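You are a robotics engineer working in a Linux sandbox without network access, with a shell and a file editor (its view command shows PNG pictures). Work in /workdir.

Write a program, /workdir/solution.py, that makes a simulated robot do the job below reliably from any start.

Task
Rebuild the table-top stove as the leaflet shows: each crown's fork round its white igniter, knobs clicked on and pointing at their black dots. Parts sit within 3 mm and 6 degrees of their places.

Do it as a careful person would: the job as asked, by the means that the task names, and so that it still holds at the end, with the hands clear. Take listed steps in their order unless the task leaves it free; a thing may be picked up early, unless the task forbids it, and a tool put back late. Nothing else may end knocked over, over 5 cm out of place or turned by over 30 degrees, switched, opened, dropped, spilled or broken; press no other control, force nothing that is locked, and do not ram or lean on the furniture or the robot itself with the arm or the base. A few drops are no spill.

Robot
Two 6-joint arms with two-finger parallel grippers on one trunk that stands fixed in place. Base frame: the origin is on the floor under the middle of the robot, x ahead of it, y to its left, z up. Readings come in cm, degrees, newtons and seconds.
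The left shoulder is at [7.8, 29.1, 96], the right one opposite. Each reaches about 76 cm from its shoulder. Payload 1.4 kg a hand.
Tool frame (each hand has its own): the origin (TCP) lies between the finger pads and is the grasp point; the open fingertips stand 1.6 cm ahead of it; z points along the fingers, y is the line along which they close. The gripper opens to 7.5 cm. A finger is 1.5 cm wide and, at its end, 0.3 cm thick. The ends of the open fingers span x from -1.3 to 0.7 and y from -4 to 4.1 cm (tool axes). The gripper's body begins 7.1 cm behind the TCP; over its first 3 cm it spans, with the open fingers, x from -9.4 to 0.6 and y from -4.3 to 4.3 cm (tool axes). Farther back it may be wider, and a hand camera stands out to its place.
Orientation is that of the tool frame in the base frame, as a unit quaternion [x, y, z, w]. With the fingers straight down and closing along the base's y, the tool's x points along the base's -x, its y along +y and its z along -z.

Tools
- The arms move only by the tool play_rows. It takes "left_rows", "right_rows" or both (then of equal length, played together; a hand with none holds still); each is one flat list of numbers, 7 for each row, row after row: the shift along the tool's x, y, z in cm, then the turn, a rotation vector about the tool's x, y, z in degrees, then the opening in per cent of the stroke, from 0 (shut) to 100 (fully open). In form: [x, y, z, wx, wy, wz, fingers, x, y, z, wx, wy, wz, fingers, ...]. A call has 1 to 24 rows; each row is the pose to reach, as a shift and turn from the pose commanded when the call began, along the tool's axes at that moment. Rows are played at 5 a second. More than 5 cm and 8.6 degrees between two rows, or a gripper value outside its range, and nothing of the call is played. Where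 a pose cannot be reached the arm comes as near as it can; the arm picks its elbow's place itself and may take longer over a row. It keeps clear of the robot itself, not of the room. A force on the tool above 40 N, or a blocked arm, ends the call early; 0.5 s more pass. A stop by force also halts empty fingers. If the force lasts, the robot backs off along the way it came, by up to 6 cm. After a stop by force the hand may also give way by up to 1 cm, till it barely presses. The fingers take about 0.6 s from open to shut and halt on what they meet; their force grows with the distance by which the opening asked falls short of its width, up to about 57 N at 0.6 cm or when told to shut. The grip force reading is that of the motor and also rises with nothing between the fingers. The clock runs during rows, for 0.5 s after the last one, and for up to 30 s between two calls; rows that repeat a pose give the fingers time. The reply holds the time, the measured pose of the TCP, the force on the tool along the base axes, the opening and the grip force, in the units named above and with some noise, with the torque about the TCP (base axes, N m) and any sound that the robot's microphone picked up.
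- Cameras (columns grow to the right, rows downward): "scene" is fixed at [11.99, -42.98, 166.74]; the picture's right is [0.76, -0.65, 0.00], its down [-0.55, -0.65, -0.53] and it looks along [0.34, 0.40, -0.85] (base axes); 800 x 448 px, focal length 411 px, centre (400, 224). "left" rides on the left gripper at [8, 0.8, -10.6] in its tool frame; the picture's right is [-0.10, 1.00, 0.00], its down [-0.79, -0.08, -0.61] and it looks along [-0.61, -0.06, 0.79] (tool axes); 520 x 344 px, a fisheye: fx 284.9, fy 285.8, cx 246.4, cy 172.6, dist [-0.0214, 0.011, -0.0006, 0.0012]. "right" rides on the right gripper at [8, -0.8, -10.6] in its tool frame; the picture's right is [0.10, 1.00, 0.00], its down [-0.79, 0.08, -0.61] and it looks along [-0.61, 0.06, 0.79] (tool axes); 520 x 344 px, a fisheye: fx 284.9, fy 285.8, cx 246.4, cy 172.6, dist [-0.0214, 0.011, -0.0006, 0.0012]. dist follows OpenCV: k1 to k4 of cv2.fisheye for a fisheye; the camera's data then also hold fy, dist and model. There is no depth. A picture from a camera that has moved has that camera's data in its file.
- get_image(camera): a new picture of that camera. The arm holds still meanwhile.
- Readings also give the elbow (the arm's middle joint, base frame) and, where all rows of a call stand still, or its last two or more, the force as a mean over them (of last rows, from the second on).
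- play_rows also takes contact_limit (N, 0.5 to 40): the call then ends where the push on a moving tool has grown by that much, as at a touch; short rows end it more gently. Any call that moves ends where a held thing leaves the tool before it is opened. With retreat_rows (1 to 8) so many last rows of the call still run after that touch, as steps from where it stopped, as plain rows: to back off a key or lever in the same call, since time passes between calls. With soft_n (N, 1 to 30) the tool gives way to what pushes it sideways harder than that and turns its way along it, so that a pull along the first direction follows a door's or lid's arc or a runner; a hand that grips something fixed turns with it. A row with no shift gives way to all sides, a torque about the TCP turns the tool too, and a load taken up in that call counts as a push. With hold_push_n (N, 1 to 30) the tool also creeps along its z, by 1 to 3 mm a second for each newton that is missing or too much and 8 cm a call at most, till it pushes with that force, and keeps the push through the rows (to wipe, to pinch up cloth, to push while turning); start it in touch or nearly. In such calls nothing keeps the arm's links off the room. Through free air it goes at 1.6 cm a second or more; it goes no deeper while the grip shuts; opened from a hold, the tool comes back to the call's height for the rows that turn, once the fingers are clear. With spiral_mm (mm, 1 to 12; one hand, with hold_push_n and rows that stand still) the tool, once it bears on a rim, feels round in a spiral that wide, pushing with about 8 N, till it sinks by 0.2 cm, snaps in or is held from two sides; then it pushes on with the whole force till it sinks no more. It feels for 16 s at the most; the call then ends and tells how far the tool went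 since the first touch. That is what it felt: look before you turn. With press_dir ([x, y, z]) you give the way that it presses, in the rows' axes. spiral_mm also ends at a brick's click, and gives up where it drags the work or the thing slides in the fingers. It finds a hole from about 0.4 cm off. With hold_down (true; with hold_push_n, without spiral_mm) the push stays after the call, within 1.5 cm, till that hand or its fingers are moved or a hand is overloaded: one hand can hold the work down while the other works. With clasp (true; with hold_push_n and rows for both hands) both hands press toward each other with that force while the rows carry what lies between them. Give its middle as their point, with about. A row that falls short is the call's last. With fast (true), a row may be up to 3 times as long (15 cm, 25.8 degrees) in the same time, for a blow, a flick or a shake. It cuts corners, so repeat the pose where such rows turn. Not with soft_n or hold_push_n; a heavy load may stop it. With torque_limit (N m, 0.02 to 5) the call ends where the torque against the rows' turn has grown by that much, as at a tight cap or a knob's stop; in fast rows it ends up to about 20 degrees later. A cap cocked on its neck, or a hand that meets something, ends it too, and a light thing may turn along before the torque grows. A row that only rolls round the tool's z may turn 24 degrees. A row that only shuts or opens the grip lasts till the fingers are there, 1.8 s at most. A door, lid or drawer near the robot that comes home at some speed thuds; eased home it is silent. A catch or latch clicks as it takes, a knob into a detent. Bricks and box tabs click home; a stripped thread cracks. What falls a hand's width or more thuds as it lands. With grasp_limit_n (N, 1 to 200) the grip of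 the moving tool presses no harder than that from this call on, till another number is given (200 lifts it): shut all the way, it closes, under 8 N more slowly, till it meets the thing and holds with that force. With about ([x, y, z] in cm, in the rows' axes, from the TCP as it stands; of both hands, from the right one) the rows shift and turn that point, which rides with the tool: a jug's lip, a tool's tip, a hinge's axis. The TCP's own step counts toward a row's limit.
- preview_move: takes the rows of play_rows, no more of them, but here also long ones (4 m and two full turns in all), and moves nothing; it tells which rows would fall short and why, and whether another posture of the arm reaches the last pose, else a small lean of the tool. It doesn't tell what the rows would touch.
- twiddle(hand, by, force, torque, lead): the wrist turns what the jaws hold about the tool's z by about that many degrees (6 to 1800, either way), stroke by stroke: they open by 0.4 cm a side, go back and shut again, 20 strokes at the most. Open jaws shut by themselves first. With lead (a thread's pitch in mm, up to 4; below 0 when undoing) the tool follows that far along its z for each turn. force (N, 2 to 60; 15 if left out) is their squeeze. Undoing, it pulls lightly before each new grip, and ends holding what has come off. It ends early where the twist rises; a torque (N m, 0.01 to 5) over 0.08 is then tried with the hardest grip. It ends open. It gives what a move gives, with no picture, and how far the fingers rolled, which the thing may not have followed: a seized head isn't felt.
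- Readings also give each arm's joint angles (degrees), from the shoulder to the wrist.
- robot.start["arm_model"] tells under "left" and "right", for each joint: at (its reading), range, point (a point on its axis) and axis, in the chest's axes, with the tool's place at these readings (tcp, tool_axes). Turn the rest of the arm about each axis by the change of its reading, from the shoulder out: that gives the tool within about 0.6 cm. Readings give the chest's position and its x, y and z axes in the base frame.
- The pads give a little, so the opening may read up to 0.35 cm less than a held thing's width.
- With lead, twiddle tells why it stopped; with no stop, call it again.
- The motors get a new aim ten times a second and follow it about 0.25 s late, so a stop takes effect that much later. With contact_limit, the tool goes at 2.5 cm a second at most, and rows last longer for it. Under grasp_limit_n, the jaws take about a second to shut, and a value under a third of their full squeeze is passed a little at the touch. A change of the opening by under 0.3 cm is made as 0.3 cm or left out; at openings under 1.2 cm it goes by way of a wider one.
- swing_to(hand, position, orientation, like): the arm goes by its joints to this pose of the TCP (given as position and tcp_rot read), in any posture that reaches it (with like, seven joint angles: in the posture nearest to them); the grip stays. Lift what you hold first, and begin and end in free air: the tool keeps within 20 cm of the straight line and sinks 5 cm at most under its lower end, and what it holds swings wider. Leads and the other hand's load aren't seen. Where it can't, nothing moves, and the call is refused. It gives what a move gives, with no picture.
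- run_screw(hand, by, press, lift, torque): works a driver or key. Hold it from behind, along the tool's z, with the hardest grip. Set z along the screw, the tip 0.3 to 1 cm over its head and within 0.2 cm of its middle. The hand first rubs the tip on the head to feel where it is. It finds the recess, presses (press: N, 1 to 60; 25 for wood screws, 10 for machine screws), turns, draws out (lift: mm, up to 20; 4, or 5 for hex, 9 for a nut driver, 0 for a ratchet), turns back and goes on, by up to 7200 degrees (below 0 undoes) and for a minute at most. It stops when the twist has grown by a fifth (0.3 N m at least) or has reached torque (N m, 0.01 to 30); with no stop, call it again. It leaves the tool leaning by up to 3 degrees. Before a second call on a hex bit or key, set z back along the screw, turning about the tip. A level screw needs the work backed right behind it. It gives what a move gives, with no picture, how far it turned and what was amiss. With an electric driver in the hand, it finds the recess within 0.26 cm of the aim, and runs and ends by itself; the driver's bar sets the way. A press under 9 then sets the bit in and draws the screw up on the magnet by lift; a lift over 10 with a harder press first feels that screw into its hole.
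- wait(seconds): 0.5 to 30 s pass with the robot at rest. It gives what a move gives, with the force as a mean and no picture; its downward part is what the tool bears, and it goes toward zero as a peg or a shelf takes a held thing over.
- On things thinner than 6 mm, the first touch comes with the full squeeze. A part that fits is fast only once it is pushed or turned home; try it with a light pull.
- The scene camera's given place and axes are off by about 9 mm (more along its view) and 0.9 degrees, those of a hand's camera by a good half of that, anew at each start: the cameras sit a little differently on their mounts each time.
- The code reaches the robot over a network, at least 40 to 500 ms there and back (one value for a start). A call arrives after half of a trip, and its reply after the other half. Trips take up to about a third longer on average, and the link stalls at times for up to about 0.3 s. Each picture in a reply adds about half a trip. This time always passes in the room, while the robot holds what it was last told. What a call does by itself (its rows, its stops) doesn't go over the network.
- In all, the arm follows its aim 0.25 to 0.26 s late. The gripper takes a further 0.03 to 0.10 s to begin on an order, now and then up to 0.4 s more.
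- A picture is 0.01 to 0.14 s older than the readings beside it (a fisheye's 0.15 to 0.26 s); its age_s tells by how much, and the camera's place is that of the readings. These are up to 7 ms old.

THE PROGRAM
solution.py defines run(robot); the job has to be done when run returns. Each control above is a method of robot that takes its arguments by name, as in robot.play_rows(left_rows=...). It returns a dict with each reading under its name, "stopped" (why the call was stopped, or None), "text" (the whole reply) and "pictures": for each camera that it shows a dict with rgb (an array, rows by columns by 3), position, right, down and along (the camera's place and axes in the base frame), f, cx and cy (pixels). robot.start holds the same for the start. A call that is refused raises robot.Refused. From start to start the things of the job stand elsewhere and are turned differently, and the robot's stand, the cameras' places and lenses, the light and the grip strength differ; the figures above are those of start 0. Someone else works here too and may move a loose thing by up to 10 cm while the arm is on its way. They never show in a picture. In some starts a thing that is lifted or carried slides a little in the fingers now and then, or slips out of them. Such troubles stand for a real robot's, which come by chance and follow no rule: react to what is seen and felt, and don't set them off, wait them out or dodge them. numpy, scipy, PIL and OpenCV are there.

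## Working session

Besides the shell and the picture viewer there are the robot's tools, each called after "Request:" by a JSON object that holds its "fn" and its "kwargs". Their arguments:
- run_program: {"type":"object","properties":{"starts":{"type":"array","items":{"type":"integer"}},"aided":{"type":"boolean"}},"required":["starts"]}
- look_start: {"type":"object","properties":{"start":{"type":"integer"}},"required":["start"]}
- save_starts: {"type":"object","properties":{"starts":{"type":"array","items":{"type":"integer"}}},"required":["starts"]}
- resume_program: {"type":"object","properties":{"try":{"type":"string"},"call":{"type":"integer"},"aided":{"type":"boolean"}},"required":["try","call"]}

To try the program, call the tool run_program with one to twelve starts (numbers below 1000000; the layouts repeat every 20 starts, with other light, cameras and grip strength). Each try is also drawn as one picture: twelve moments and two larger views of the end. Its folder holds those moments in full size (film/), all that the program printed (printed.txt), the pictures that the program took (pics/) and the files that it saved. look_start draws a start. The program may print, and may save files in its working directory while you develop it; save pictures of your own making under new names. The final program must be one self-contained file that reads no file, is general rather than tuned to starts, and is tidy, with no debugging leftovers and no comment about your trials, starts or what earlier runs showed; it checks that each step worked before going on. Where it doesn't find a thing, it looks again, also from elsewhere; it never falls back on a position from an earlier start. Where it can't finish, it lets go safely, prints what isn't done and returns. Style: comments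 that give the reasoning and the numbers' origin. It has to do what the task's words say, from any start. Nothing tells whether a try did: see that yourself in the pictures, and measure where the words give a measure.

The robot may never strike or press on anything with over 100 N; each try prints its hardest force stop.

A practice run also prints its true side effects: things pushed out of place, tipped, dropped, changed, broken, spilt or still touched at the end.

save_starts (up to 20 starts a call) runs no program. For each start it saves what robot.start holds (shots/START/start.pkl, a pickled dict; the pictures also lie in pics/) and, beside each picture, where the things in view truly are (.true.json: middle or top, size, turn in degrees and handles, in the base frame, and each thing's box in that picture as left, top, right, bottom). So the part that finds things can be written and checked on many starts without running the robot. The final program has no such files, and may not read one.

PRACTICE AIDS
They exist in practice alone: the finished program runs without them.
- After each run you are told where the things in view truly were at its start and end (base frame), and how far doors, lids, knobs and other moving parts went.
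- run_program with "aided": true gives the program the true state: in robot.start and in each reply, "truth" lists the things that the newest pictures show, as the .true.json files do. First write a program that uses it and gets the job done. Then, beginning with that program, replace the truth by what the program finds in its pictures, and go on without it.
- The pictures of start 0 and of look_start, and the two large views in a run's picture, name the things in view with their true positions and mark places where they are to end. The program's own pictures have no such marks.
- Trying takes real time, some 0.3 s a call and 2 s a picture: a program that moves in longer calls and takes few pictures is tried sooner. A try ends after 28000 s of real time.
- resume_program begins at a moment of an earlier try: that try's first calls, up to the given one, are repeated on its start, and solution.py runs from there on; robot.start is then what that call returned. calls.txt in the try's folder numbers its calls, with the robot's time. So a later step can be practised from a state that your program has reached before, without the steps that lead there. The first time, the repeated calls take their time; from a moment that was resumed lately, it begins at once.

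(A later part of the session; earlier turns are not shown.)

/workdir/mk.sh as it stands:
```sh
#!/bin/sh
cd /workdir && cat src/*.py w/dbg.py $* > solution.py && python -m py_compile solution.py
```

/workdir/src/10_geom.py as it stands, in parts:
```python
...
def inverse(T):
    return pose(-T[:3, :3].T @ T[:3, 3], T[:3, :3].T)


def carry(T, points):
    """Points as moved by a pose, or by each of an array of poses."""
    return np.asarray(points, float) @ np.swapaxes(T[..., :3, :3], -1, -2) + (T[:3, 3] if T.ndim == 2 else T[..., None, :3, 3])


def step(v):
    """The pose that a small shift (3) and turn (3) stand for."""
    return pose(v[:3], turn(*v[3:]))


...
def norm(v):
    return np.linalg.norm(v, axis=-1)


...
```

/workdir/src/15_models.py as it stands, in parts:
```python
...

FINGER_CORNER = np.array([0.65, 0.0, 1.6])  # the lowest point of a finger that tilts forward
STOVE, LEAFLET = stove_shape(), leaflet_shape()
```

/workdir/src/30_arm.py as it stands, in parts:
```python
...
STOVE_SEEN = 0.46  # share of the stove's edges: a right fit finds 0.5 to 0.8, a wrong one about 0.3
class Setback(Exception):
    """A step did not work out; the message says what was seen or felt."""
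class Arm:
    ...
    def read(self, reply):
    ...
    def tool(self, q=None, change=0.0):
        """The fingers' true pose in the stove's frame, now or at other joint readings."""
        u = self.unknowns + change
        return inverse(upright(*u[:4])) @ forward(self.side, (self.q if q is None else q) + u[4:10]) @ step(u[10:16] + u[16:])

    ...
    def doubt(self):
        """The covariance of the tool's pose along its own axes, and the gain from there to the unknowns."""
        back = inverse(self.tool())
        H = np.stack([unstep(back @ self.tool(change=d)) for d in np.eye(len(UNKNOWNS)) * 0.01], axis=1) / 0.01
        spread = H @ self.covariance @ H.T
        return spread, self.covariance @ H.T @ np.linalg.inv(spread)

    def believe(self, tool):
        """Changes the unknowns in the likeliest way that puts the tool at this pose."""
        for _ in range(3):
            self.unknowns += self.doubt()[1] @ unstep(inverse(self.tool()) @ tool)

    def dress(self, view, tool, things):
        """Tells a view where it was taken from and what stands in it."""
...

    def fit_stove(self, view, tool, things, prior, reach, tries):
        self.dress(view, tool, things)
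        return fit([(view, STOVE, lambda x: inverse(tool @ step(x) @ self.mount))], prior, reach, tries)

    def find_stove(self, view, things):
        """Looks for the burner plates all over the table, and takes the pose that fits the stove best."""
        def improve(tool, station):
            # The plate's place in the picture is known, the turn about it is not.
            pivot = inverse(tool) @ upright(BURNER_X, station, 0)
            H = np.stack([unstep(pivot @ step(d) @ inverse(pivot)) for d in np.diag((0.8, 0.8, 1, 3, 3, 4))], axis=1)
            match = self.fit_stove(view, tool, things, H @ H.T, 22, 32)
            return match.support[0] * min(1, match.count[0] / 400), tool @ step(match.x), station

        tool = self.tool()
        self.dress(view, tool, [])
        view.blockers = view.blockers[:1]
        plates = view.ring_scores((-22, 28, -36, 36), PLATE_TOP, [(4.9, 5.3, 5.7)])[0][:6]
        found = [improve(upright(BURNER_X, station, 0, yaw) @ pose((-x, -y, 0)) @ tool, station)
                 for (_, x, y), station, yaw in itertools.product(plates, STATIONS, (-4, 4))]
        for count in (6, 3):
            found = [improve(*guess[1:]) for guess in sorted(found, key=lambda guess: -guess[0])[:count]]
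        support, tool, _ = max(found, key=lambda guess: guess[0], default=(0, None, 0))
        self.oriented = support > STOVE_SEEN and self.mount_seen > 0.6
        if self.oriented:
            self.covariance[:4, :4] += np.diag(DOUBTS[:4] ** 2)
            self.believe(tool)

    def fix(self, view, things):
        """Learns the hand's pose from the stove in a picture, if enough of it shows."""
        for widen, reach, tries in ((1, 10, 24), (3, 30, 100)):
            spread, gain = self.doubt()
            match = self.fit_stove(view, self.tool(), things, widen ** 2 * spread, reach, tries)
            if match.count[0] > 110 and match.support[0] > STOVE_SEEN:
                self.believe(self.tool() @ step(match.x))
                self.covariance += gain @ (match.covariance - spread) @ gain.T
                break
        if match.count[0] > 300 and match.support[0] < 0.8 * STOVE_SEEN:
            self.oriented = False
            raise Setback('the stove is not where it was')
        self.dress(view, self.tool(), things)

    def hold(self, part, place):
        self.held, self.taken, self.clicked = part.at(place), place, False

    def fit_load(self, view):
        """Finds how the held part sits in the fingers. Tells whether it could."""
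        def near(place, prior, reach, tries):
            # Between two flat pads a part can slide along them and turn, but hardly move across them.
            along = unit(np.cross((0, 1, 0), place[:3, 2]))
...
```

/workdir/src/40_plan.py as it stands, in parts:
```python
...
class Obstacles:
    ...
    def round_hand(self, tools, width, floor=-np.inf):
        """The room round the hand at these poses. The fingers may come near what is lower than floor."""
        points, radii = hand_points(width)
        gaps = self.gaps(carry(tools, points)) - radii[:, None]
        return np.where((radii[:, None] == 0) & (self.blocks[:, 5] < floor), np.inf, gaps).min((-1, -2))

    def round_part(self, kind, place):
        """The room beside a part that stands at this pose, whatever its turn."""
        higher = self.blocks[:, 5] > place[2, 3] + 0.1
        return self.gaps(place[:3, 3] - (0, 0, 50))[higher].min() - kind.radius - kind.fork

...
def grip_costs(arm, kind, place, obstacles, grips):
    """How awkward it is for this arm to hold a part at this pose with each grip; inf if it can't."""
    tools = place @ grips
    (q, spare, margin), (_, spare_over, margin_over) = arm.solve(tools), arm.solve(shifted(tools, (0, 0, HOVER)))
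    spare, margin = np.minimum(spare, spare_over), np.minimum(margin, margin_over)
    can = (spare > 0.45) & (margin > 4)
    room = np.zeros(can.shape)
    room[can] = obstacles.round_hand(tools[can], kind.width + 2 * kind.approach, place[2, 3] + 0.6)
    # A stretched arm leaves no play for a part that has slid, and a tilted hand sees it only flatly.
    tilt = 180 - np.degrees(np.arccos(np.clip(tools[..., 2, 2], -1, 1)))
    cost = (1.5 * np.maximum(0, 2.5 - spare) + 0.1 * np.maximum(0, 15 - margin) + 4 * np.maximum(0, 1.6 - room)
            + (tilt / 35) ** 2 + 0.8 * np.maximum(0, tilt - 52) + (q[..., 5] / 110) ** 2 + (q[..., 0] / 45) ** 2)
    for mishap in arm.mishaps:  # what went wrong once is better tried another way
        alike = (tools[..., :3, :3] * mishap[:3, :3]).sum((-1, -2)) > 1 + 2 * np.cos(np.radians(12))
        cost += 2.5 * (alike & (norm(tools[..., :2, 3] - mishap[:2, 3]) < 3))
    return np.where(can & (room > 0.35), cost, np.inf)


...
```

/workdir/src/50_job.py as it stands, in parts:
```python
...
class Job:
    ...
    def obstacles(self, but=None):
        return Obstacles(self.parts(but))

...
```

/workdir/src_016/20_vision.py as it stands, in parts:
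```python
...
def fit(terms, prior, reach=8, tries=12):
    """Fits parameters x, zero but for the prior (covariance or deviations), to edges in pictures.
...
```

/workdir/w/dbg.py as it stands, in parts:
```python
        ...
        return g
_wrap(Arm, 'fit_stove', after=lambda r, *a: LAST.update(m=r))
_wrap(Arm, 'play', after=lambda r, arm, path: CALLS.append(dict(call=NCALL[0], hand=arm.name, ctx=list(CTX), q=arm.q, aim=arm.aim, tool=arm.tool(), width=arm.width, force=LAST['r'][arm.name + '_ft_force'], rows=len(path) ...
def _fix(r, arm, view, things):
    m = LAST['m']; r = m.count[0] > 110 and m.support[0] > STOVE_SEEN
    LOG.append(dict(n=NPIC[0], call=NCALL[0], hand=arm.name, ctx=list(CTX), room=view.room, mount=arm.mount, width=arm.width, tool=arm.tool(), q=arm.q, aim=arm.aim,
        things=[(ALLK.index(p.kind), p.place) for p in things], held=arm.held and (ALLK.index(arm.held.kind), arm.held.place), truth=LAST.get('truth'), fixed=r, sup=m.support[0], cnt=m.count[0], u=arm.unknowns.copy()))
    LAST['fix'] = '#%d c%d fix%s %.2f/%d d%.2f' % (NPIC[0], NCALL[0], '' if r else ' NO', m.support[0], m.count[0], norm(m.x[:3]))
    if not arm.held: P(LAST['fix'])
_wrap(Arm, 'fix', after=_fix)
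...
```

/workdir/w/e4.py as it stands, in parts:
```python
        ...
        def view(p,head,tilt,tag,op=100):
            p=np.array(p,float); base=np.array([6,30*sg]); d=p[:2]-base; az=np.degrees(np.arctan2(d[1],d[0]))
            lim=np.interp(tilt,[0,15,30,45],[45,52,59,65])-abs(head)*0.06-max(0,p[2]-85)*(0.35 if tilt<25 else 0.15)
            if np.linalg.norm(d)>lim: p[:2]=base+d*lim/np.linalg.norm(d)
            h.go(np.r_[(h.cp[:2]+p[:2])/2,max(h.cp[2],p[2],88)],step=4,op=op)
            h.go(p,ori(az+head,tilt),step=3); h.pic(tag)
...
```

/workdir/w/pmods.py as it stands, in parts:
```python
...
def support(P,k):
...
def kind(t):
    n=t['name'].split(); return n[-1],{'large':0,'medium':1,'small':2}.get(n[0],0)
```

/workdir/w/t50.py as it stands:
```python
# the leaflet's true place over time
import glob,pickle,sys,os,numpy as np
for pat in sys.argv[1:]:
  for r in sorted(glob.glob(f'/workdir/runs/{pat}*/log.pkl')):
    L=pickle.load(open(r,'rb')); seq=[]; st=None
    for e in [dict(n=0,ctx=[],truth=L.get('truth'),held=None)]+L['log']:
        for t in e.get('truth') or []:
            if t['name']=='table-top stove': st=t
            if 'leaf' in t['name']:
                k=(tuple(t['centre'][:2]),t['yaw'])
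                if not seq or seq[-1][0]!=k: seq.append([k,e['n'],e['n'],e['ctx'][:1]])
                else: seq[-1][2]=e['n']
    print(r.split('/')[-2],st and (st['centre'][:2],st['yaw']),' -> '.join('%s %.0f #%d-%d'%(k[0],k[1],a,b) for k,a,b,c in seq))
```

```bash
cd /workdir && python - <<'EOF'
import re
p='src/30_arm.py'; s=open(p).read()
old=s[s.index("    def fit_stove("):s.index("    def find_stove(")]
new='''    def fit_stove(self, view, tool, things, prior, reach, tries, marks=()):
        """Fits the tool's pose to the edges of the stove, and of those parts that are to serve as marks."""
        self.dress(view, tool, things)
        return fit([(view, shape, lambda x, place=place: inverse(tool @ step(x) @ self.mount) @ place)
                    for shape, place in [(STOVE, np.eye(4)), *((part.shape, part.place) for part in marks)]], prior, reach, tries)

'''
s=s.replace(old,new)
old=s[s.index("    def fix(self"):s.index("    def hold(")]
new='''    def fix(self, view, things):
        """Learns the hand's pose from the stove in a picture or, if too little of that shows, from parts on the table."""
        spread, gain = self.doubt()
        for widen, reach, tries in ((1, 10, 24), (3, 30, 100)):
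            match = self.fit_stove(view, self.tool(), things, widen ** 2 * spread, reach, tries)
            if match.count[0] > 110 and match.support[0] > STOVE_SEEN:
                self.believe(self.tool() @ step(match.x))
                self.covariance += gain @ (match.covariance - spread) @ gain.T
                break
        else:
            if match.count[0] > 300 and match.support[0] < 0.8 * STOVE_SEEN:
                self.oriented = False
                raise Setback('the stove is not where it was')
            # Loose parts may have been moved, so they have to fit well and don't lessen the doubt.
            marks = [part for part in things if part.place[2, 3] < -1 and norm((view.room @ part.place)[:3, 3]) < 35]
            match = self.fit_stove(view, self.tool(), things, 9 * spread, 30, 100, marks)
            if match.count[1:].sum() > 60 and match.support @ match.count > 0.55 * match.count.sum():
                self.believe(self.tool() @ step(match.x))
        self.dress(view, self.tool(), things)

'''
s=s.replace(old,new)
open(p,'w').write(s)

p='src/40_plan.py'; s=open(p).read()
s=s.replace('''    def round_part(self, kind, place):''','''    def round_sight(self, tools, floor):
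        """The room round the camera's line of sight to the fingertips, from all that is higher than floor."""
        gaps = self.gaps(carry(tools, np.linspace(CAMERA, FINGER_CORNER, 7)[1:-1]))
        return gaps[..., self.blocks[:, 5] > floor].min((-1, -2))

    def round_part(self, kind, place):''')
s=s.replace('''    room = np.zeros(can.shape)
    room[can] = obstacles.round_hand(tools[can], kind.width + 2 * kind.approach, place[2, 3] + 0.6)
''','''    room, sight = np.zeros((2, *can.shape))
    room[can] = obstacles.round_hand(tools[can], kind.width + 2 * kind.approach, place[2, 3] + 0.6)
    sight[can] = obstacles.round_sight(tools[can], place[2, 3] + 0.6)
''')
s=s.replace('''            + (tilt / 35) ** 2 + 0.8 * np.maximum(0, tilt - 52) + (q[..., 5] / 110) ** 2 + (q[..., 0] / 45) ** 2)
''','''            + (tilt / 35) ** 2 + 0.8 * np.maximum(0, tilt - 52) + 3 * np.clip(0.8 - sight, 0, 1)
            + (q[..., 5] / 110) ** 2 + (q[..., 0] / 45) ** 2)
''')
open(p,'w').write(s)
p='src/15_models.py'; s=open(p).read()
s=s.replace('''FINGER_CORNER = np.array([0.65, 0.0, 1.6])  # the lowest point of a finger that tilts forward
''','''CAMERA = np.array([8.0, 0.0, -10.6])
FINGER_CORNER = np.array([0.65, 0.0, 1.6])  # the lowest point of a finger that tilts forward
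''')
open(p,'w').write(s)
p='w/dbg.py'; s=open(p).read()
s=s.replace("after=lambda r, *a: LAST.update(m=r))","after=lambda r, *a: LAST.update(m=r, marks='') if len(a) < 8 else LAST.update(marks=' marks %.2f/%d d%.2f' % (r.support @ r.count / max(1, r.count.sum()), r.count[1:].sum(), norm(r.x[:3]))))")
s=s.replace("m.support[0], m.count[0], norm(m.x[:3]))\n","m.support[0], m.count[0], norm(m.x[:3])) + LAST['marks']\n")
open(p,'w').write(s)
EOF
./mk.sh && echo ok && cat w/x3.py w/x_resume.py w/x1.py w/t45.py | head -90
```

```text
ok

def _run(robot):
    job = Job(robot); job.explore()
    done = []
    for kind, angle in ((CROWNS[0], 125), (CROWNS[2], 125), (DISCS[2], 112), (KNOB, 90), (KNOB, 125)):
        for _ in range(3):
            try:
                kind.tipping = angle
                fake = copy.copy(kind); fake.proper = None
                cands = [p for p in job.loose if p.kind is kind and p not in done]
                plans = [(plan_for(Part(fake, p.place), None if 0 else kind.home(0), job.arms, job.obstacles(p)), p) for p in cands]
                plans = [x for x in plans if x[0]]
                if not plans: print('no plan', kind.name); break
                plan, p = min(plans, key=lambda x: x[0].cost); plan.part = p
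                job.take(plan)
                if not plan.final: job.set_down(plan.arm, plan.target); continue
                job.tip_over(plan.arm, p, plan.tilt); xy = job.last_seen[kind]
                job.survey(*xy); job.survey(*xy, 35)
                print('MESSED', kind.name, xy, [(t['name'][:14], t['centre'], t['tilt']) for t in LAST['truth'] if t['tilt'] > 5 and 'leaf' not in t['name']][-1:])
                break
            except Setback as s: job.clear_hand(s)
        del kind.tipping
    job.park()

# ---- resume helper ----
def fresh(robot):
    robot = Spy(robot); start = dict(robot.wait(seconds=0.5)); NPIC[0] -= 2
    start['pictures'] = {n: robot.get_image(camera=n)['pictures'][n] for n in ('left', 'right')}; NPIC[0] += 2
    robot.start = start
    return robot
def _run(robot):
    robot = fresh(robot._r)
    job = Job(robot)
    for kind, station in STEPS[:DONE]: job.seated[kind, station] = Part(kind, kind.home(station))
    ACTION(job)
DONE = 4
def ACTION(job):
    job.complete(STEPS[:5])
from t42 import *
import re
for run in sorted(glob.glob('/workdir/runs/01[2-9]*')):
    try: L=pickle.load(open(run+'/log.pkl','rb')); lines=open(run+'/log.txt').read().split('\n')
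    except Exception: continue
    last=None
    for i,l in enumerate(lines):
        if l.startswith('TAKE'): last=l
        if 'held thing left tool' in l or 'no longer in the grip' in l:
            c=int(re.search(r'clear_hand c(\d+)','\n'.join(lines[i-2:i+4])).group(1))
            call=[x for x in L['calls'] if x['call']<=c+1][-1]
            print(os.path.basename(run),'c%d'%c,last[5:60],'| tool at',call['tool'][:3,3].round(0),call['ctx'],l.strip()[:14])
```

Request:
{"fn": "run_program", "kwargs": {"starts": [18], "aided": true}}

```text
start 18: the program ran to its end; ended at 870 s after 594 calls; force stops 0; side effects: none; picture: runs/022_start18/film.png
truly, at the start (base frame, cm): table-top stove middle [59.9, -12.2, 77.4], turned -92.0 degrees; large burner crown middle [41.8, -1.5, 74.8], turned -163.0 degrees; large burner disc middle [45.7, -38.7, 74.6], turned -1.0 degrees; pan support middle [65.1, 22.0, 76.1], turned -29.0 degrees; small burner crown middle [42.9, -19.0, 74.8], turned -26.0 degrees; small burner disc middle [43.1, -46.4, 74.6], turned 64.0 degrees; pan support middle [74.3, -46.1, 76.1], turned 71.0 degrees; medium burner crown middle [43.0, -11.6, 74.8], turned 95.0 degrees; medium burner disc middle [52.9, -47.5, 74.6], turned -169.0 degrees; pan support middle [48.2, 23.2, 76.1], turned 169.0 degrees; red stove knob middle [41.7, 10.2, 75.2], turned 64.0 degrees; red stove knob middle [40.5, -27.4, 75.2], turned -105.0 degrees; red stove knob middle [38.4, -34.6, 75.2], turned 3.0 degrees
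truly, at the end (base frame, cm): table-top stove middle [59.9, -12.2, 77.4], turned -92.0 degrees; large burner crown middle [62.9, 1.6, 80.2], turned -93.0 degrees; large burner disc middle [63.5, 1.6, 81.0], turned 44.0 degrees; pan support middle [63.6, 1.6, 80.9], turned -93.0 degrees; small burner crown middle [62.4, -12.4, 80.2], turned -93.0 degrees; small burner disc middle [63.0, -12.3, 81.0], turned 140.0 degrees; pan support middle [63.0, -12.4, 80.9], turned 88.0 degrees; medium burner crown middle [61.7, -26.4, 80.2], turned -92.0 degrees; medium burner disc middle [62.3, -26.4, 81.0], turned -139.0 degrees; pan support middle [62.3, -26.4, 80.9], turned 178.0 degrees; red stove knob middle [52.4, -11.9, 80.2], turned -92.0 degrees; red stove knob middle [52.9, 2.1, 80.2], turned -91.0 degrees; red stove knob middle [51.8, -25.9, 80.2], turned -92.0 degrees
c380 pan support does not lie as it was seen before. | c464 knob does not lie as it was seen before. | c469 knob does not lie as it was seen before.
calls 594 pics 132 robot time 870.1 real 1288
```

```bash
cd /workdir && grep -n -B4 'Setback' runs/022_start18/log.txt | cut -c1-170; grep -E 'TIGHT|SHORT|SITS' runs/022_start18/log.txt | cut -c1-150; cd w && python t50.py 022
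```

```text
214-TAKE pan support right [-13.25  34.93  -4.72] tilt 41 head 36 cost 6.6 final c375
215-  #87 c380 fix NO 0.50/70 d0.82 marks 0.27/417 d0.55
216-  loose 5 k(-19,22) k(-19,-16) k(-20,-23) ps(16,-33) ps(-15,36)
217-clear_hand c380 
218:  Setback: the pan support does not lie as it was seen before.
--
268-TAKE knob right [-18.67 -16.    -4.85] tilt 30 head 17 cost 3.5 final c460
269-  #106 c464 fix 0.51/270 d0.12
270-  loose 3 k(-19,22) k(-20,-23) k(-15,-10)
271-clear_hand c464 
272:  Setback: the knob does not lie as it was seen before.
273-TAKE knob right [-14.89 -10.2   -4.82] tilt 30 head 0 cost 3.5 final c466
274-  #107 c469 fix 0.50/274 d0.43
275-  loose 3 k(-19,22) k(-20,-23) k(-15,-10)
276-clear_hand c469 
277:  Setback: the knob does not lie as it was seen before.
  SITS large crown 0.67 [ 0.02  0.02  0.31 -0.27]
  SITS medium crown 0.85 [0.03 0.04 0.29 0.34]
  SITS small crown 0.83 [ 0.01  0.05  0.41 -0.03]
  SITS medium crown 0.83 [0.04 0.02 0.46 0.34]
  SITS small crown 0.79 [ 0.05  0.03  0.56 -0.31]
  SITS large crown 0.85 [0.01 0.01 0.28 0.51]
  SITS large disc 0.74 [ 0.07 -0.08  1.05  0.  ]
  SITS medium disc 0.73 [ 0.08 -0.04  0.71  0.  ]
  SITS small disc 0.70 [ 0.09 -0.06  0.68  0.  ]
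  SITS medium disc 0.69 [ 0.04 -0.09  0.96  0.  ]
  SITS small disc 0.76 [ 0.04 -0.04  0.25  0.  ]
  SITS large disc 0.79 [ 0.03 -0.03  0.12  0.  ]
  SITS pan support 0.71 [ 0.15  0.01  0.21 -0.29]
  SITS pan support 0.68 [ 0.02 -0.05  0.32 -0.24]
  SITS pan support 0.58 [ 0.09 -0.02  0.05  0.22]
  SITS pan support 0.63 [ 0.07 -0.04  0.06 -0.11]
  SITS pan support 0.62 [0.01 0.02 0.19 0.31]
  SITS pan support 0.70 [ 0.08  0.05  0.33 -0.53]
  SITS knob 0.76 [0.05 0.04 1.13 0.72]
  SITS knob 0.84 [0.06 0.03 0.34 0.21]
  SITS knob 0.86 [0.04 0.01 0.09 0.3 ]
  SITS pan support 0.61 [ 0.08 -0.08  0.13 -0.06]
  SITS knob 0.85 [ 0.03 -0.03  0.23  0.15]
  SITS pan support 0.60 [ 0.01 -0.01  0.09  0.23]
  SITS knob 0.84 [ 0.06 -0.04  0.25 -0.27]
  SITS pan support 0.70 [ 0.09  0.04  0.31 -0.52]
  SITS knob 0.89 [ 0.05 -0.02  0.77  0.88]
022_start18 ([59.9, -12.2], -92.0) (84.4, -11.0) -90 #2-132
```

View /workdir/runs/022_start18/film.png

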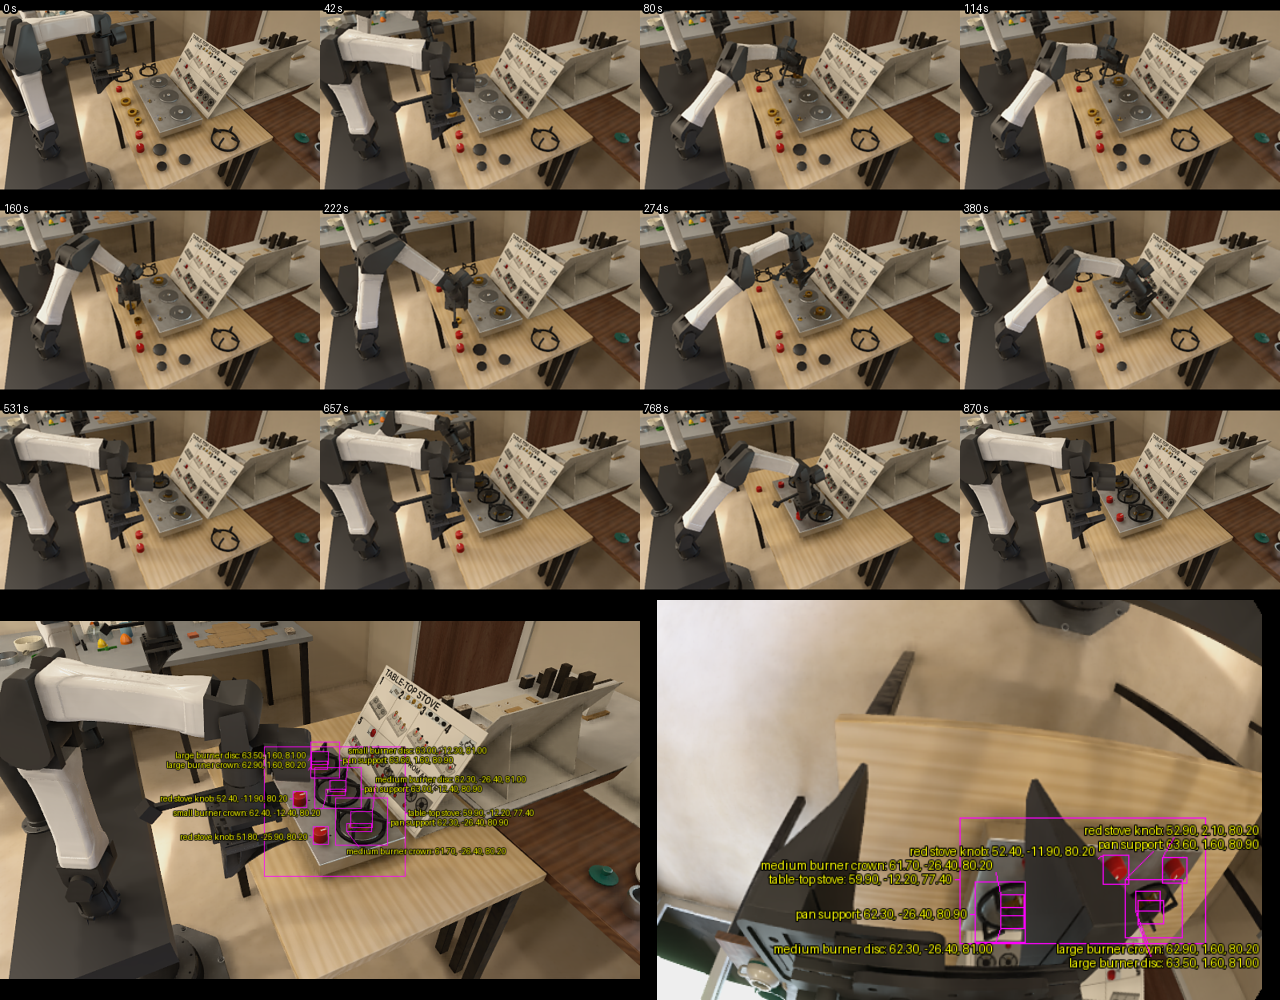

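Request:
{"fn": "run_program", "kwargs": {"starts": [13,15,17,4,0,2,3,5,7,9,10,11], "aided": true}}

```text
start 13: the program ran to its end; ended at 1135 s after 645 calls; force stops 0; side effects: none; picture: runs/023_start13/film.png
truly, at the start (base frame, cm): table-top stove middle [56.1, 9.5, 77.4], turned -89.0 degrees; large burner crown middle [37.6, 17.5, 74.8], turned 95.0 degrees; large burner disc middle [59.6, -21.2, 74.6], turned -91.0 degrees; pan support middle [65.8, 44.5, 76.1], turned 178.0 degrees; small burner crown middle [36.7, 1.0, 74.8], turned -30.0 degrees; small burner disc middle [41.2, -26.8, 74.6], turned 142.0 degrees; pan support middle [77.7, -27.8, 76.1], turned 152.0 degrees; medium burner crown middle [38.9, 9.1, 74.8], turned -147.0 degrees; medium burner disc middle [36.0, -19.7, 74.6], turned -95.0 degrees; pan support middle [43.1, 42.4, 76.1], turned -118.0 degrees; red stove knob middle [38.6, 29.3, 75.2], turned -83.0 degrees; red stove knob middle [36.7, -6.1, 75.2], turned -110.0 degrees; red stove knob middle [48.0, -19.9, 75.2], turned -63.0 degrees
truly, at the end (base frame, cm): table-top stove middle [56.1, 9.5, 77.4], turned -89.0 degrees; large burner crown middle [58.2, 23.6, 80.2], turned -89.0 degrees; large burner disc middle [58.8, 23.6, 81.0], turned -61.0 degrees; pan support middle [59.5, -4.4, 80.9], turned 91.0 degrees; small burner crown middle [58.5, 9.6, 80.2], turned -89.0 degrees; small burner disc middle [59.2, 9.7, 81.0], turned 157.0 degrees; pan support middle [59.1, 9.7, 80.9], turned -178.0 degrees; medium burner crown middle [58.8, -4.4, 80.2], turned -88.0 degrees; medium burner disc middle [59.5, -4.4, 81.0], turned -110.0 degrees; pan support middle [58.8, 23.7, 80.9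], turned -178.0 degrees; red stove knob middle [48.2, 23.3, 80.2], turned -88.0 degrees; red stove knob middle [48.5, 9.3, 80.2], turned -89.0 degrees; red stove knob middle [48.8, -4.7, 80.2], turned -88.0 degrees

calls 645 pics 143 robot time 1134.4 real 1787

start 15: the program ran to its end; ended at 925 s after 522 calls; force stops 0; side effects: none; picture: runs/023_start15/film.png
truly, at the start (base frame, cm): table-top stove middle [60.0, -6.0, 77.4], turned -90.0 degrees; large burner crown middle [43.8, 5.2, 74.8], turned 167.0 degrees; large burner disc middle [51.9, -32.5, 74.6], turned -78.0 degrees; pan support middle [78.0, 25.3, 76.1], turned -79.0 degrees; small burner crown middle [44.5, -14.4, 74.8], turned -70.0 degrees; small burner disc middle [50.0, -43.0, 74.6], turned 108.0 degrees; pan support middle [64.9, -39.6, 76.1], turned -21.0 degrees; medium burner crown middle [40.7, -4.1, 74.8], turned 74.0 degrees; medium burner disc middle [42.5, -35.3, 74.6], turned 3.0 degrees; pan support middle [46.9, 30.8, 76.1], turned -120.0 degrees; red stove knob middle [41.5, 17.5, 75.2], turned -152.0 degrees; red stove knob middle [42.0, -21.0, 75.2], turned -110.0 degrees; red stove knob middle [43.5, -27.5, 75.2], turned -40.0 degrees
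truly, at the end (base frame, cm): table-top stove middle [60.0, -6.0, 77.4], turned -90.0 degrees; large burner crown middle [62.4, 8.0, 80.2], turned -90.0 degrees; large burner disc middle [63.1, 8.0, 81.0], turned 13.0 degrees; pan support middle [62.9, -6.0, 80.9], turned -90.0 degrees; small burner crown middle [62.4, -5.9, 80.2], turned -90.0 degrees; small burner disc middle [63.1, -5.9, 81.0], turned 168.0 degrees; pan support middle [63.0, -20.0, 80.9], turned 0.0 degrees; medium burner crown middle [62.5, -20.0, 80.2], turned -90.0 degrees; medium burner disc middle [63.1, -20.0, 81.0], turned 33.0 degrees; pan support middle [63.1, 7.9, 80.9], turned 180.0 degrees; red stove knob middle [52.4, 8.0, 80.2], turned -90.0 degrees; red stove knob middle [52.4, -20.0, 80.2], turned -90.0 degrees; red stove knob middle [52.4, -6.0, 80.2], turned -91.0 degrees
c53 large crown does not lie as it was seen before.
calls 522 pics 117 robot time 925.1 real 1387

start 17: the program ran to its end; ended at 811 s after 553 calls; force stops 0; side effects: none; picture: runs/023_start17/film.png
truly, at the start (base frame, cm): table-top stove middle [55.4, 8.1, 77.4], turned -87.0 degrees; large burner crown middle [37.3, 18.2, 74.8], turned -157.0 degrees; large burner disc middle [63.5, -22.4, 74.6], turned 149.0 degrees; pan support middle [62.7, 41.4, 76.1], turned -71.0 degrees; small burner crown middle [38.3, 1.9, 74.8], turned 2.0 degrees; small burner disc middle [33.2, -24.9, 74.6], turned -138.0 degrees; pan support middle [78.9, -24.4, 76.1], turned 130.0 degrees; medium burner crown middle [38.2, 8.9, 74.8], turned 84.0 degrees; medium burner disc middle [48.7, -22.4, 74.6], turned 73.0 degrees; pan support middle [41.3, 40.1, 76.1], turned -59.0 degrees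; red stove knob middle [34.3, 27.0, 75.2], turned 71.0 degrees; red stove knob middle [36.0, -5.6, 75.2], turned -112.0 degrees; red stove knob middle [36.0, -12.8, 75.2], turned -53.0 degrees
truly, at the end (base frame, cm): table-top stove middle [55.4, 8.1, 77.4], turned -87.0 degrees; large burner crown middle [57.1, 22.2, 80.2], turned -87.0 degrees; large burner disc middle [57.8, 22.2, 81.0], turned -166.0 degrees; pan support middle [59.1, -5.9, 80.9], turned -87.0 degrees; small burner crown middle [57.9, 8.2, 80.2], turned -87.0 degrees; small burner disc middle [58.5, 8.2, 81.0], turned -93.0 degrees; pan support middle [58.4, 8.3, 80.9], turned -176.0 degrees; medium burner crown middle [58.6, -5.8, 80.2], turned -86.0 degrees; medium burner disc middle [59.2, -5.7, 81.0], turned 87.0 degrees; pan support middle [57.6, 22.2, 80.9], turned -87.0 degrees; red stove knob middle [47.8, 7.7, 80.2], turned -88.0 degrees; red stove knob middle [47.1, 21.7, 80.2], turned -88.0 degrees; red stove knob middle [48.6, -6.3, 80.2], turned -86.0 degrees

calls 553 pics 123 robot time 811.1 real 1273

start 4: the program ran to its end; ended at 910 s after 578 calls; force stops 0; side effects: none; picture: runs/023_start4/film.png
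truly, at the start (base frame, cm): table-top stove middle [55.8, 0.1, 77.4], turned -90.0 degrees; large burner crown middle [38.3, 9.5, 74.8], turned -167.0 degrees; large burner disc middle [46.1, -28.2, 74.6], turned 109.0 degrees; pan support middle [70.4, 32.9, 76.1], turned 97.0 degrees; small burner crown middle [39.3, -9.0, 74.8], turned -143.0 degrees; small burner disc middle [54.4, -35.6, 74.6], turned 166.0 degrees; pan support middle [72.4, -35.0, 76.1], turned -35.0 degrees; medium burner crown middle [38.7, 1.0, 74.8], turned 91.0 degrees; medium burner disc middle [40.3, -38.5, 74.6], turned 156.0 degrees; pan support middle [41.3, 35.6, 76.1], turned -155.0 degrees; red stove knob middle [40.5, 23.0, 75.2], turned 34.0 degrees; red stove knob middle [35.7, -16.7, 75.2], turned -101.0 degrees; red stove knob middle [36.6, -30.3, 75.2], turned 143.0 degrees
truly, at the end (base frame, cm): table-top stove middle [55.8, 0.1, 77.4], turned -90.0 degrees; large burner crown middle [58.3, 14.1, 80.2], turned -91.0 degrees; large burner disc middle [59.0, 14.1, 81.0], turned 111.0 degrees; pan support middle [58.7, -0.1, 80.9], turned 89.0 degrees; small burner crown middle [58.2, 0.1, 80.2], turned -90.0 degrees; small burner disc middle [58.8, 0.1, 81.0], turned -134.0 degrees; pan support middle [58.7, -13.9, 80.9], turned 0.0 degrees; medium burner crown middle [58.1, -14.0, 80.2], turned -90.0 degrees; medium burner disc middle [58.7, -14.0, 81.0], turned -174.0 degrees; pan support middle [58.8, 14.1, 80.9], turned -180.0 degrees; red stove knob middle [48.2, 0.1, 80.2], turned -88.0 degrees; red stove knob middle [48.2, 14.1, 80.2], turned -89.0 degrees; red stove knob middle [48.1, -13.9, 80.2], turned -91.0 degrees
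c34 large crown does not lie as it was seen before. | c39 large crown does not lie as it was seen before. | c81 medium crown does not lie as it was seen before. | c105 medium crown does not lie as it was seen before. | c206 STOP row 5 (right hand): held thing left tool; commande | c455 knob does not lie as it was seen before.
calls 578 pics 129 robot time 909.5 real 1397

start 0: the program ran to its end; ended at 889 s after 670 calls; force stops 0; side effects: none; picture: runs/023_start0/film.png
truly, at the start (base frame, cm): table-top stove middle [60.2, 2.3, 77.4], turned -90.0 degrees; large burner crown middle [42.0, 14.1, 74.8], turned -141.0 degrees; large burner disc middle [56.8, -27.7, 74.6], turned -79.0 degrees; pan support middle [63.3, 34.8, 76.1], turned 157.0 degrees; small burner crown middle [40.8, -2.6, 74.8], turned 164.0 degrees; small burner disc middle [54.3, -35.8, 74.6], turned 89.0 degrees; pan support middle [72.9, -30.4, 76.1], turned -98.0 degrees; medium burner crown middle [43.7, 5.0, 74.8], turned 89.0 degrees; medium burner disc middle [43.0, -26.6, 74.6], turned -151.0 degrees; pan support middle [46.4, 37.1, 76.1], turned -97.0 degrees; red stove knob middle [41.0, 23.2, 75.2], turned -104.0 degrees; red stove knob middle [40.6, -10.1, 75.2], turned -109.0 degrees; red stove knob middle [42.5, -16.7, 75.2], turned -49.0 degrees
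truly, at the end (base frame, cm): table-top stove middle [60.2, 2.3, 77.4], turned -90.0 degrees; large burner crown middle [62.6, 16.4, 80.2], turned -89.0 degrees; large burner disc middle [63.2, 16.4, 81.0], turned -19.0 degrees; pan support middle [63.1, 16.3, 80.9], turned 90.0 degrees; small burner crown middle [62.6, 2.4, 80.2], turned -90.0 degrees; small burner disc middle [63.2, 2.4, 81.0], turned 134.0 degrees; pan support middle [63.1, -11.6, 80.9], turned -90.0 degrees; medium burner crown middle [62.7, -11.7, 80.2], turned -89.0 degrees; medium burner disc middle [63.3, -11.7, 81.0], turned -136.0 degrees; pan support middle [63.2, 2.3, 80.9], turned -180.0 degrees; red stove knob middle [52.6, 16.3, 80.2], turned -90.0 degrees; red stove knob middle [52.6, 2.3, 80.2], turned -89.0 degrees; red stove knob middle [52.6, -11.7, 80.2], turned -89.0 degrees
c309 medium disc sits askew. | c543 knob does not lie as it was seen before. | c658 Setback: something holds the left arm back.
calls 670 pics 151 robot time 889.4 real 1502

start 2: the program ran to its end; ended at 780 s after 543 calls; force stops 0; side effects: none; picture: runs/023_start2/film.png
truly, at the start (base frame, cm): table-top stove middle [56.6, 5.3, 77.4], turned -91.0 degrees; large burner crown middle [40.2, 17.3, 74.8], turned 0.0 degrees; large burner disc middle [52.7, -32.9, 74.6], turned -106.0 degrees; pan support middle [60.6, 37.3, 76.1], turned 130.0 degrees; small burner crown middle [35.9, 0.5, 74.8], turned -89.0 degrees; small burner disc middle [46.6, -23.0, 74.6], turned -58.0 degrees; pan support middle [67.1, -28.1, 76.1], turned -117.0 degrees; medium burner crown middle [40.0, 8.0, 74.8], turned 82.0 degrees; medium burner disc middle [43.7, -33.1, 74.6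], turned 161.0 degrees; pan support middle [40.9, 39.0, 76.1], turned -129.0 degrees; red stove knob middle [33.3, 26.7, 75.2], turned -79.0 degrees; red stove knob middle [39.4, -9.8, 75.2], turned 62.0 degrees; red stove knob middle [39.6, -22.8, 75.2], turned -18.0 degrees
truly, at the end (base frame, cm): table-top stove middle [56.6, 5.3, 77.4], turned -91.0 degrees; large burner crown middle [59.1, 19.3, 80.2], turned -91.0 degrees; large burner disc middle [59.7, 19.3, 81.0], turned -91.0 degrees; pan support middle [59.7, 19.2, 80.9], turned 89.0 degrees; small burner crown middle [59.0, 5.3, 80.2], turned -91.0 degrees; small burner disc middle [59.6, 5.3, 81.0], turned -43.0 degrees; pan support middle [59.3, -8.9, 80.9], turned -91.0 degrees; medium burner crown middle [58.8, -8.7, 80.2], turned -90.0 degrees; medium burner disc middle [59.4, -8.7, 81.0], turned -155.0 degrees; pan support middle [59.5, 5.1, 80.9], turned 179.0 degrees; red stove knob middle [49.1, 19.4, 80.2], turned -91.0 degrees; red stove knob middle [49.0, 5.4, 80.2], turned -89.0 degrees; red stove knob middle [48.8, -8.6, 80.2], turned -91.0 degrees
c472 knob does not lie as it was seen before. | c502 knob does not lie as it was seen before.
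calls 543 pics 122 robot time 780.0 real 1227

start 3: the program ran to its end; ended at 998 s after 585 calls; force stops 0; side effects: none; picture: runs/023_start3/film.png
truly, at the start (base frame, cm): table-top stove middle [60.4, -1.8, 77.4], turned -89.0 degrees; large burner crown middle [42.4, 9.5, 74.8], turned -60.0 degrees; large burner disc middle [51.9, -31.4, 74.6], turned -87.0 degrees; pan support middle [70.6, 28.4, 76.1], turned -1.0 degrees; small burner crown middle [40.0, -7.4, 74.8], turned -81.0 degrees; small burner disc middle [52.7, -41.1, 74.6], turned 74.0 degrees; pan support middle [66.7, -33.6, 76.1], turned 125.0 degrees; medium burner crown middle [41.2, 0.4, 74.8], turned 93.0 degrees; medium burner disc middle [40.3, -36.7, 74.6], turned -139.0 degrees; pan support middle [54.3, 31.9, 76.1], turned -89.0 degrees; red stove knob middle [40.5, 23.7, 75.2], turned -21.0 degrees; red stove knob middle [40.4, -15.7, 75.2], turned -118.0 degrees; red stove knob middle [44.6, -29.1, 75.2], turned -179.0 degrees
truly, at the end (base frame, cm): table-top stove middle [60.4, -1.8, 77.4], turned -89.0 degrees; large burner crown middle [62.5, 12.3, 80.2], turned -90.0 degrees; large burner disc middle [63.2, 12.2, 81.0], turned -28.0 degrees; pan support middle [63.4, -1.8, 80.9], turned 1.0 degrees; small burner crown middle [62.8, -1.8, 80.2], turned -89.0 degrees; small burner disc middle [63.5, -1.7, 81.0], turned 135.0 degrees; pan support middle [63.6, -15.9, 80.9], turned -179.0 degrees; medium burner crown middle [63.1, -15.8, 80.2], turned -89.0 degrees; medium burner disc middle [63.7, -15.8, 81.0], turned -79.0 degrees; pan support middle [63.0, 12.3, 80.9], turned -179.0 degrees; red stove knob middle [52.5, 12.0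, 80.2], turned -89.0 degrees; red stove knob middle [53.0, -16.0, 80.2], turned -89.0 degrees; red stove knob middle [52.8, -2.0, 80.2], turned -88.0 degrees
c173 large disc does not lie as it was seen before. | c505 knob does not lie as it was seen before.
calls 585 pics 131 robot time 998.2 real 1540

start 5: the program ran to its end; ended at 830 s after 535 calls; force stops 0; side effects: none; picture: runs/023_start5/film.png
truly, at the start (base frame, cm): table-top stove middle [60.8, -8.6, 77.4], turned -90.0 degrees; large burner crown middle [42.9, 3.0, 74.8], turned -163.0 degrees; large burner disc middle [54.5, -36.2, 74.6], turned -111.0 degrees; pan support middle [71.4, 24.7, 76.1], turned 158.0 degrees; small burner crown middle [42.0, -12.9, 74.8], turned -25.0 degrees; small burner disc middle [58.4, -45.1, 74.6], turned 25.0 degrees; pan support middle [71.7, -40.8, 76.1], turned 50.0 degrees; medium burner crown middle [41.4, -5.5, 74.8], turned 89.0 degrees; medium burner disc middle [43.4, -36.7, 74.6], turned -167.0 degrees; pan support middle [51.0, 26.3, 76.1], turned 129.0 degrees; red stove knob middle [44.9, 12.6, 75.2], turned 180.0 degrees; red stove knob middle [40.2, -20.6, 75.2], turned -118.0 degrees; red stove knob middle [40.8, -28.0, 75.2], turned -40.0 degrees
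truly, at the end (base frame, cm): table-top stove middle [60.8, -8.6, 77.4], turned -90.0 degrees; large burner crown middle [63.3, 5.4, 80.2], turned -90.0 degrees; large burner disc middle [63.9, 5.4, 81.0], turned -21.0 degrees; pan support middle [63.8, -8.5, 80.9], turned 90.0 degrees; small burner crown middle [63.2, -8.5, 80.2], turned -90.0 degrees; small burner disc middle [63.8, -8.5, 81.0], turned 70.0 degrees; pan support middle [63.7, -22.5, 80.9], turned 90.0 degrees; medium burner crown middle [63.1, -22.6, 80.2], turned -90.0 degrees; medium burner disc middle [63.8, -22.5, 81.0], turned -137.0 degrees; pan support middle [63.9, 5.4, 80.9], turned 90.0 degrees; red stove knob middle [53.3, 5.5, 80.2], turned -90.0 degrees; red stove knob middle [53.1, -22.5, 80.2], turned -90.0 degrees; red stove knob middle [53.2, -8.5, 80.2], turned -90.0 degrees

calls 535 pics 121 robot time 830.1 real 1261

start 7: the program ran to its end; ended at 914 s after 619 calls; force stops 0; side effects: none; picture: runs/023_start7/film.png
truly, at the start (base frame, cm): table-top stove middle [65.3, -3.5, 77.4], turned -89.0 degrees; large burner crown middle [46.8, 9.8, 74.8], turned 124.0 degrees; large burner disc middle [56.7, -31.5, 74.6], turned -124.0 degrees; pan support middle [67.1, 30.6, 76.1], turned -68.0 degrees; small burner crown middle [46.6, -8.7, 74.8], turned -175.0 degrees; small burner disc middle [45.5, -30.3, 74.6], turned -9.0 degrees; pan support middle [75.8, -33.8, 76.1], turned -5.0 degrees; medium burner crown middle [47.5, 0.2, 74.8], turned 95.0 degrees; medium burner disc middle [51.7, -41.8, 74.6], turned -132.0 degrees; pan support middle [49.1, 32.5, 76.1], turned 76.0 degrees; red stove knob middle [48.0, 19.1, 75.2],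 turned -69.0 degrees; red stove knob middle [44.7, -15.2, 75.2], turned -104.0 degrees; red stove knob middle [49.9, -21.6, 75.2], turned -99.0 degrees
truly, at the end (base frame, cm): table-top stove middle [65.3, -3.5, 77.4], turned -89.0 degrees; large burner crown middle [67.4, 10.6, 80.2], turned -88.0 degrees; large burner disc middle [68.1, 10.6, 81.0], turned -94.0 degrees; pan support middle [68.0, 10.6, 80.9], turned -88.0 degrees; small burner crown middle [67.8, -3.4, 80.2], turned -87.0 degrees; small burner disc middle [68.4, -3.4, 81.0], turned 21.0 degrees; pan support middle [68.7, -17.6, 80.9], turned 2.0 degrees; medium burner crown middle [68.1, -17.4, 80.2], turned -88.0 degrees; medium burner disc middle [68.8, -17.4, 81.0], turned -87.0 degrees; pan support middle [68.4, -3.5, 80.9], turned 2.0 degrees; red stove knob middle [57.4, 10.3, 80.2], turned -89.0 degrees; red stove knob middle [57.7, -3.7, 80.2], turned -87.0 degrees; red stove knob middle [58.1, -17.7, 80.2], turned -89.0 degrees

calls 619 pics 137 robot time 914.0 real 1435

start 9: the program ran to its end; ended at 985 s after 740 calls; force stops 0; side effects: none; picture: runs/023_start9/film.png
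truly, at the start (base frame, cm): table-top stove middle [66.1, -12.0, 77.4], turned -91.0 degrees; large burner crown middle [47.2, -1.1, 74.8], turned -155.0 degrees; large burner disc middle [55.0, -41.5, 74.6], turned -66.0 degrees; pan support middle [71.1, 22.5, 76.1], turned -103.0 degrees; small burner crown middle [49.7, -21.7, 74.8], turned 139.0 degrees; small burner disc middle [56.2, -49.8, 74.6], turned 8.0 degrees; pan support middle [72.4, -44.5, 76.1], turned -21.0 degrees; medium burner crown middle [47.9, -11.2, 74.8], turned 178.0 degrees; medium burner disc middle [42.3, -47.3, 74.6], turned 69.0 degrees; pan support middle [51.8, 20.1, 76.1], turned -51.0 degrees; red stove knob middle [49.1, 7.4, 75.2], turned -51.0 degrees; red stove knob middle [42.2, -29.3, 75.2], turned 75.0 degrees; red stove knob middle [49.1, -33.4, 75.2], turned -47.0 degrees
truly, at the end (base frame, cm): table-top stove middle [66.1, -12.0, 77.4], turned -91.0 degrees; large burner crown middle [68.8, 2.0, 80.2], turned -91.0 degrees; large burner disc middle [69.4, 2.0, 81.0], turned -37.0 degrees; pan support middle [69.2, -12.0, 80.9], turned 178.0 degrees; small burner crown middle [68.6, -12.0, 80.2], turned -92.0 degrees; small burner disc middle [69.2, -12.0, 81.0], turned 68.0 degrees; pan support middle [69.0, -25.9, 80.9], turned -1.0 degrees; medium burner crown middle [68.4, -26.0, 80.2], turned -90.0 degrees; medium burner disc middle [69.0, -26.0, 81.0], turned 114.0 degrees; pan support middle [69.4, 1.9, 80.9], turned -91.0 degrees; red stove knob middle [58.7, 2.1, 80.2], turned -96.0 degrees; red stove knob middle [58.5, -11.9, 80.2], turned -93.0 degrees; red stove knob middle [58.3, -25.9, 80.2], turned -90.0 degrees
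c303 large disc does not lie as it was seen before.
calls 740 pics 159 robot time 985.0 real 1516

start 10: the program ran to its end; ended at 921 s after 566 calls; force stops 0; side effects: none; picture: runs/023_start10/film.png
truly, at the start (base frame, cm): table-top stove middle [61.2, -11.4, 77.4], turned -93.0 degrees; large burner crown middle [41.7, -1.5, 74.8], turned 147.0 degrees; large burner disc middle [47.7, -48.4, 74.6], turned 77.0 degrees; pan support middle [72.2, 21.6, 76.1], turned -88.0 degrees; small burner crown middle [43.5, -22.4, 74.8], turned -17.0 degrees; small burner disc middle [39.9, -44.4, 74.6], turned -98.0 degrees; pan support middle [66.0, -44.7, 76.1], turned -39.0 degrees; medium burner crown middle [42.2, -11.1, 74.8], turned 109.0 degrees; medium burner disc middle [51.0, -39.5, 74.6], turned -38.0 degrees; pan support middle [53.1, 23.0, 76.1], turned 6.0 degrees; red stove knob middle [44.8, 11.8, 75.2], turned -166.0 degrees; red stove knob middle [37.3, -28.9, 75.2], turned 169.0 degrees; red stove knob middle [44.4, -31.7, 75.2], turned -132.0 degrees
truly, at the end (base frame, cm): table-top stove middle [61.2, -11.4, 77.4], turned -93.0 degrees; large burner crown middle [64.2, 2.6, 80.2], turned -93.0 degrees; large burner disc middle [64.9, 2.6, 81.0], turned 152.0 degrees; pan support middle [64.3, -11.5, 80.9], turned -93.0 degrees; small burner crown middle [63.5, -11.5, 80.2], turned -92.0 degrees; small burner disc middle [64.1, -11.5, 81.0], turned -20.0 degrees; pan support middle [63.5, -25.4, 80.9], turned -3.0 degrees; medium burner crown middle [63.0, -25.5, 80.2], turned -92.0 degrees; medium burner disc middle [63.6, -25.4, 81.0], turned -23.0 degrees; pan support middle [64.8, 2.5, 80.9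], turned -2.0 degrees; red stove knob middle [54.2, 3.0, 80.2], turned -93.0 degrees; red stove knob middle [52.9, -25.0, 80.2], turned -92.0 degrees; red stove knob middle [53.6, -11.0, 80.2], turned -92.0 degrees
c65 STOP row 5 (left hand): held thing left tool; commanded 
calls 566 pics 129 robot time 920.9 real 1429

start 11: the program ran to its end; ended at 809 s after 496 calls; force stops 0; side effects: none; picture: runs/023_start11/film.png
truly, at the start (base frame, cm): table-top stove middle [56.4, -6.1, 77.4], turned -91.0 degrees; large burner crown middle [38.0, 3.0, 74.8], turned -163.0 degrees; large burner disc middle [51.1, -34.8, 74.6], turned -124.0 degrees; pan support middle [65.8, 27.7, 76.1], turned 138.0 degrees; small burner crown middle [40.3, -13.6, 74.8], turned -159.0 degrees; small burner disc middle [40.5, -41.7, 74.6], turned -46.0 degrees; pan support middle [64.6, -37.0, 76.1], turned 88.0 degrees; medium burner crown middle [37.7, -6.1, 74.8], turned 91.0 degrees; medium burner disc middle [47.7, -44.9, 74.6], turned 96.0 degrees; pan support middle [41.1, 26.0, 76.1], turned -39.0 degrees; red stove knob middle [38.1, 11.7, 75.2], turned -75.0 degrees; red stove knob middle [34.5, -21.6, 75.2], turned 106.0 degrees; red stove knob middle [38.2, -31.9, 75.2], turned -20.0 degrees
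truly, at the end (base frame, cm): table-top stove middle [56.4, -6.1, 77.4], turned -91.0 degrees; large burner crown middle [59.0, 7.9, 80.2], turned -91.0 degrees; large burner disc middle [59.6, 7.9, 81.0], turned -110.0 degrees; pan support middle [59.6, 7.8, 80.9], turned 89.0 degrees; small burner crown middle [58.9, -6.1, 80.2], turned -90.0 degrees; small burner disc middle [59.5, -6.1, 81.0], turned 30.0 degrees; pan support middle [59.2, -20.2, 80.9], turned 180.0 degrees; medium burner crown middle [58.7, -20.2, 80.2], turned -91.0 degrees; medium burner disc middle [59.3, -20.2, 81.0], turned 142.0 degrees; pan support middle [59.4, -6.2, 80.9], turned -90.0 degrees; red stove knob middle [48.9, 8.0, 80.2], turned -91.0 degrees; red stove knob middle [48.8, -6.0, 80.2], turned -91.0 degrees; red stove knob middle [48.7, -20.0, 80.2], turned -91.0 degrees

calls 496 pics 117 robot time 808.8 real 1286
```

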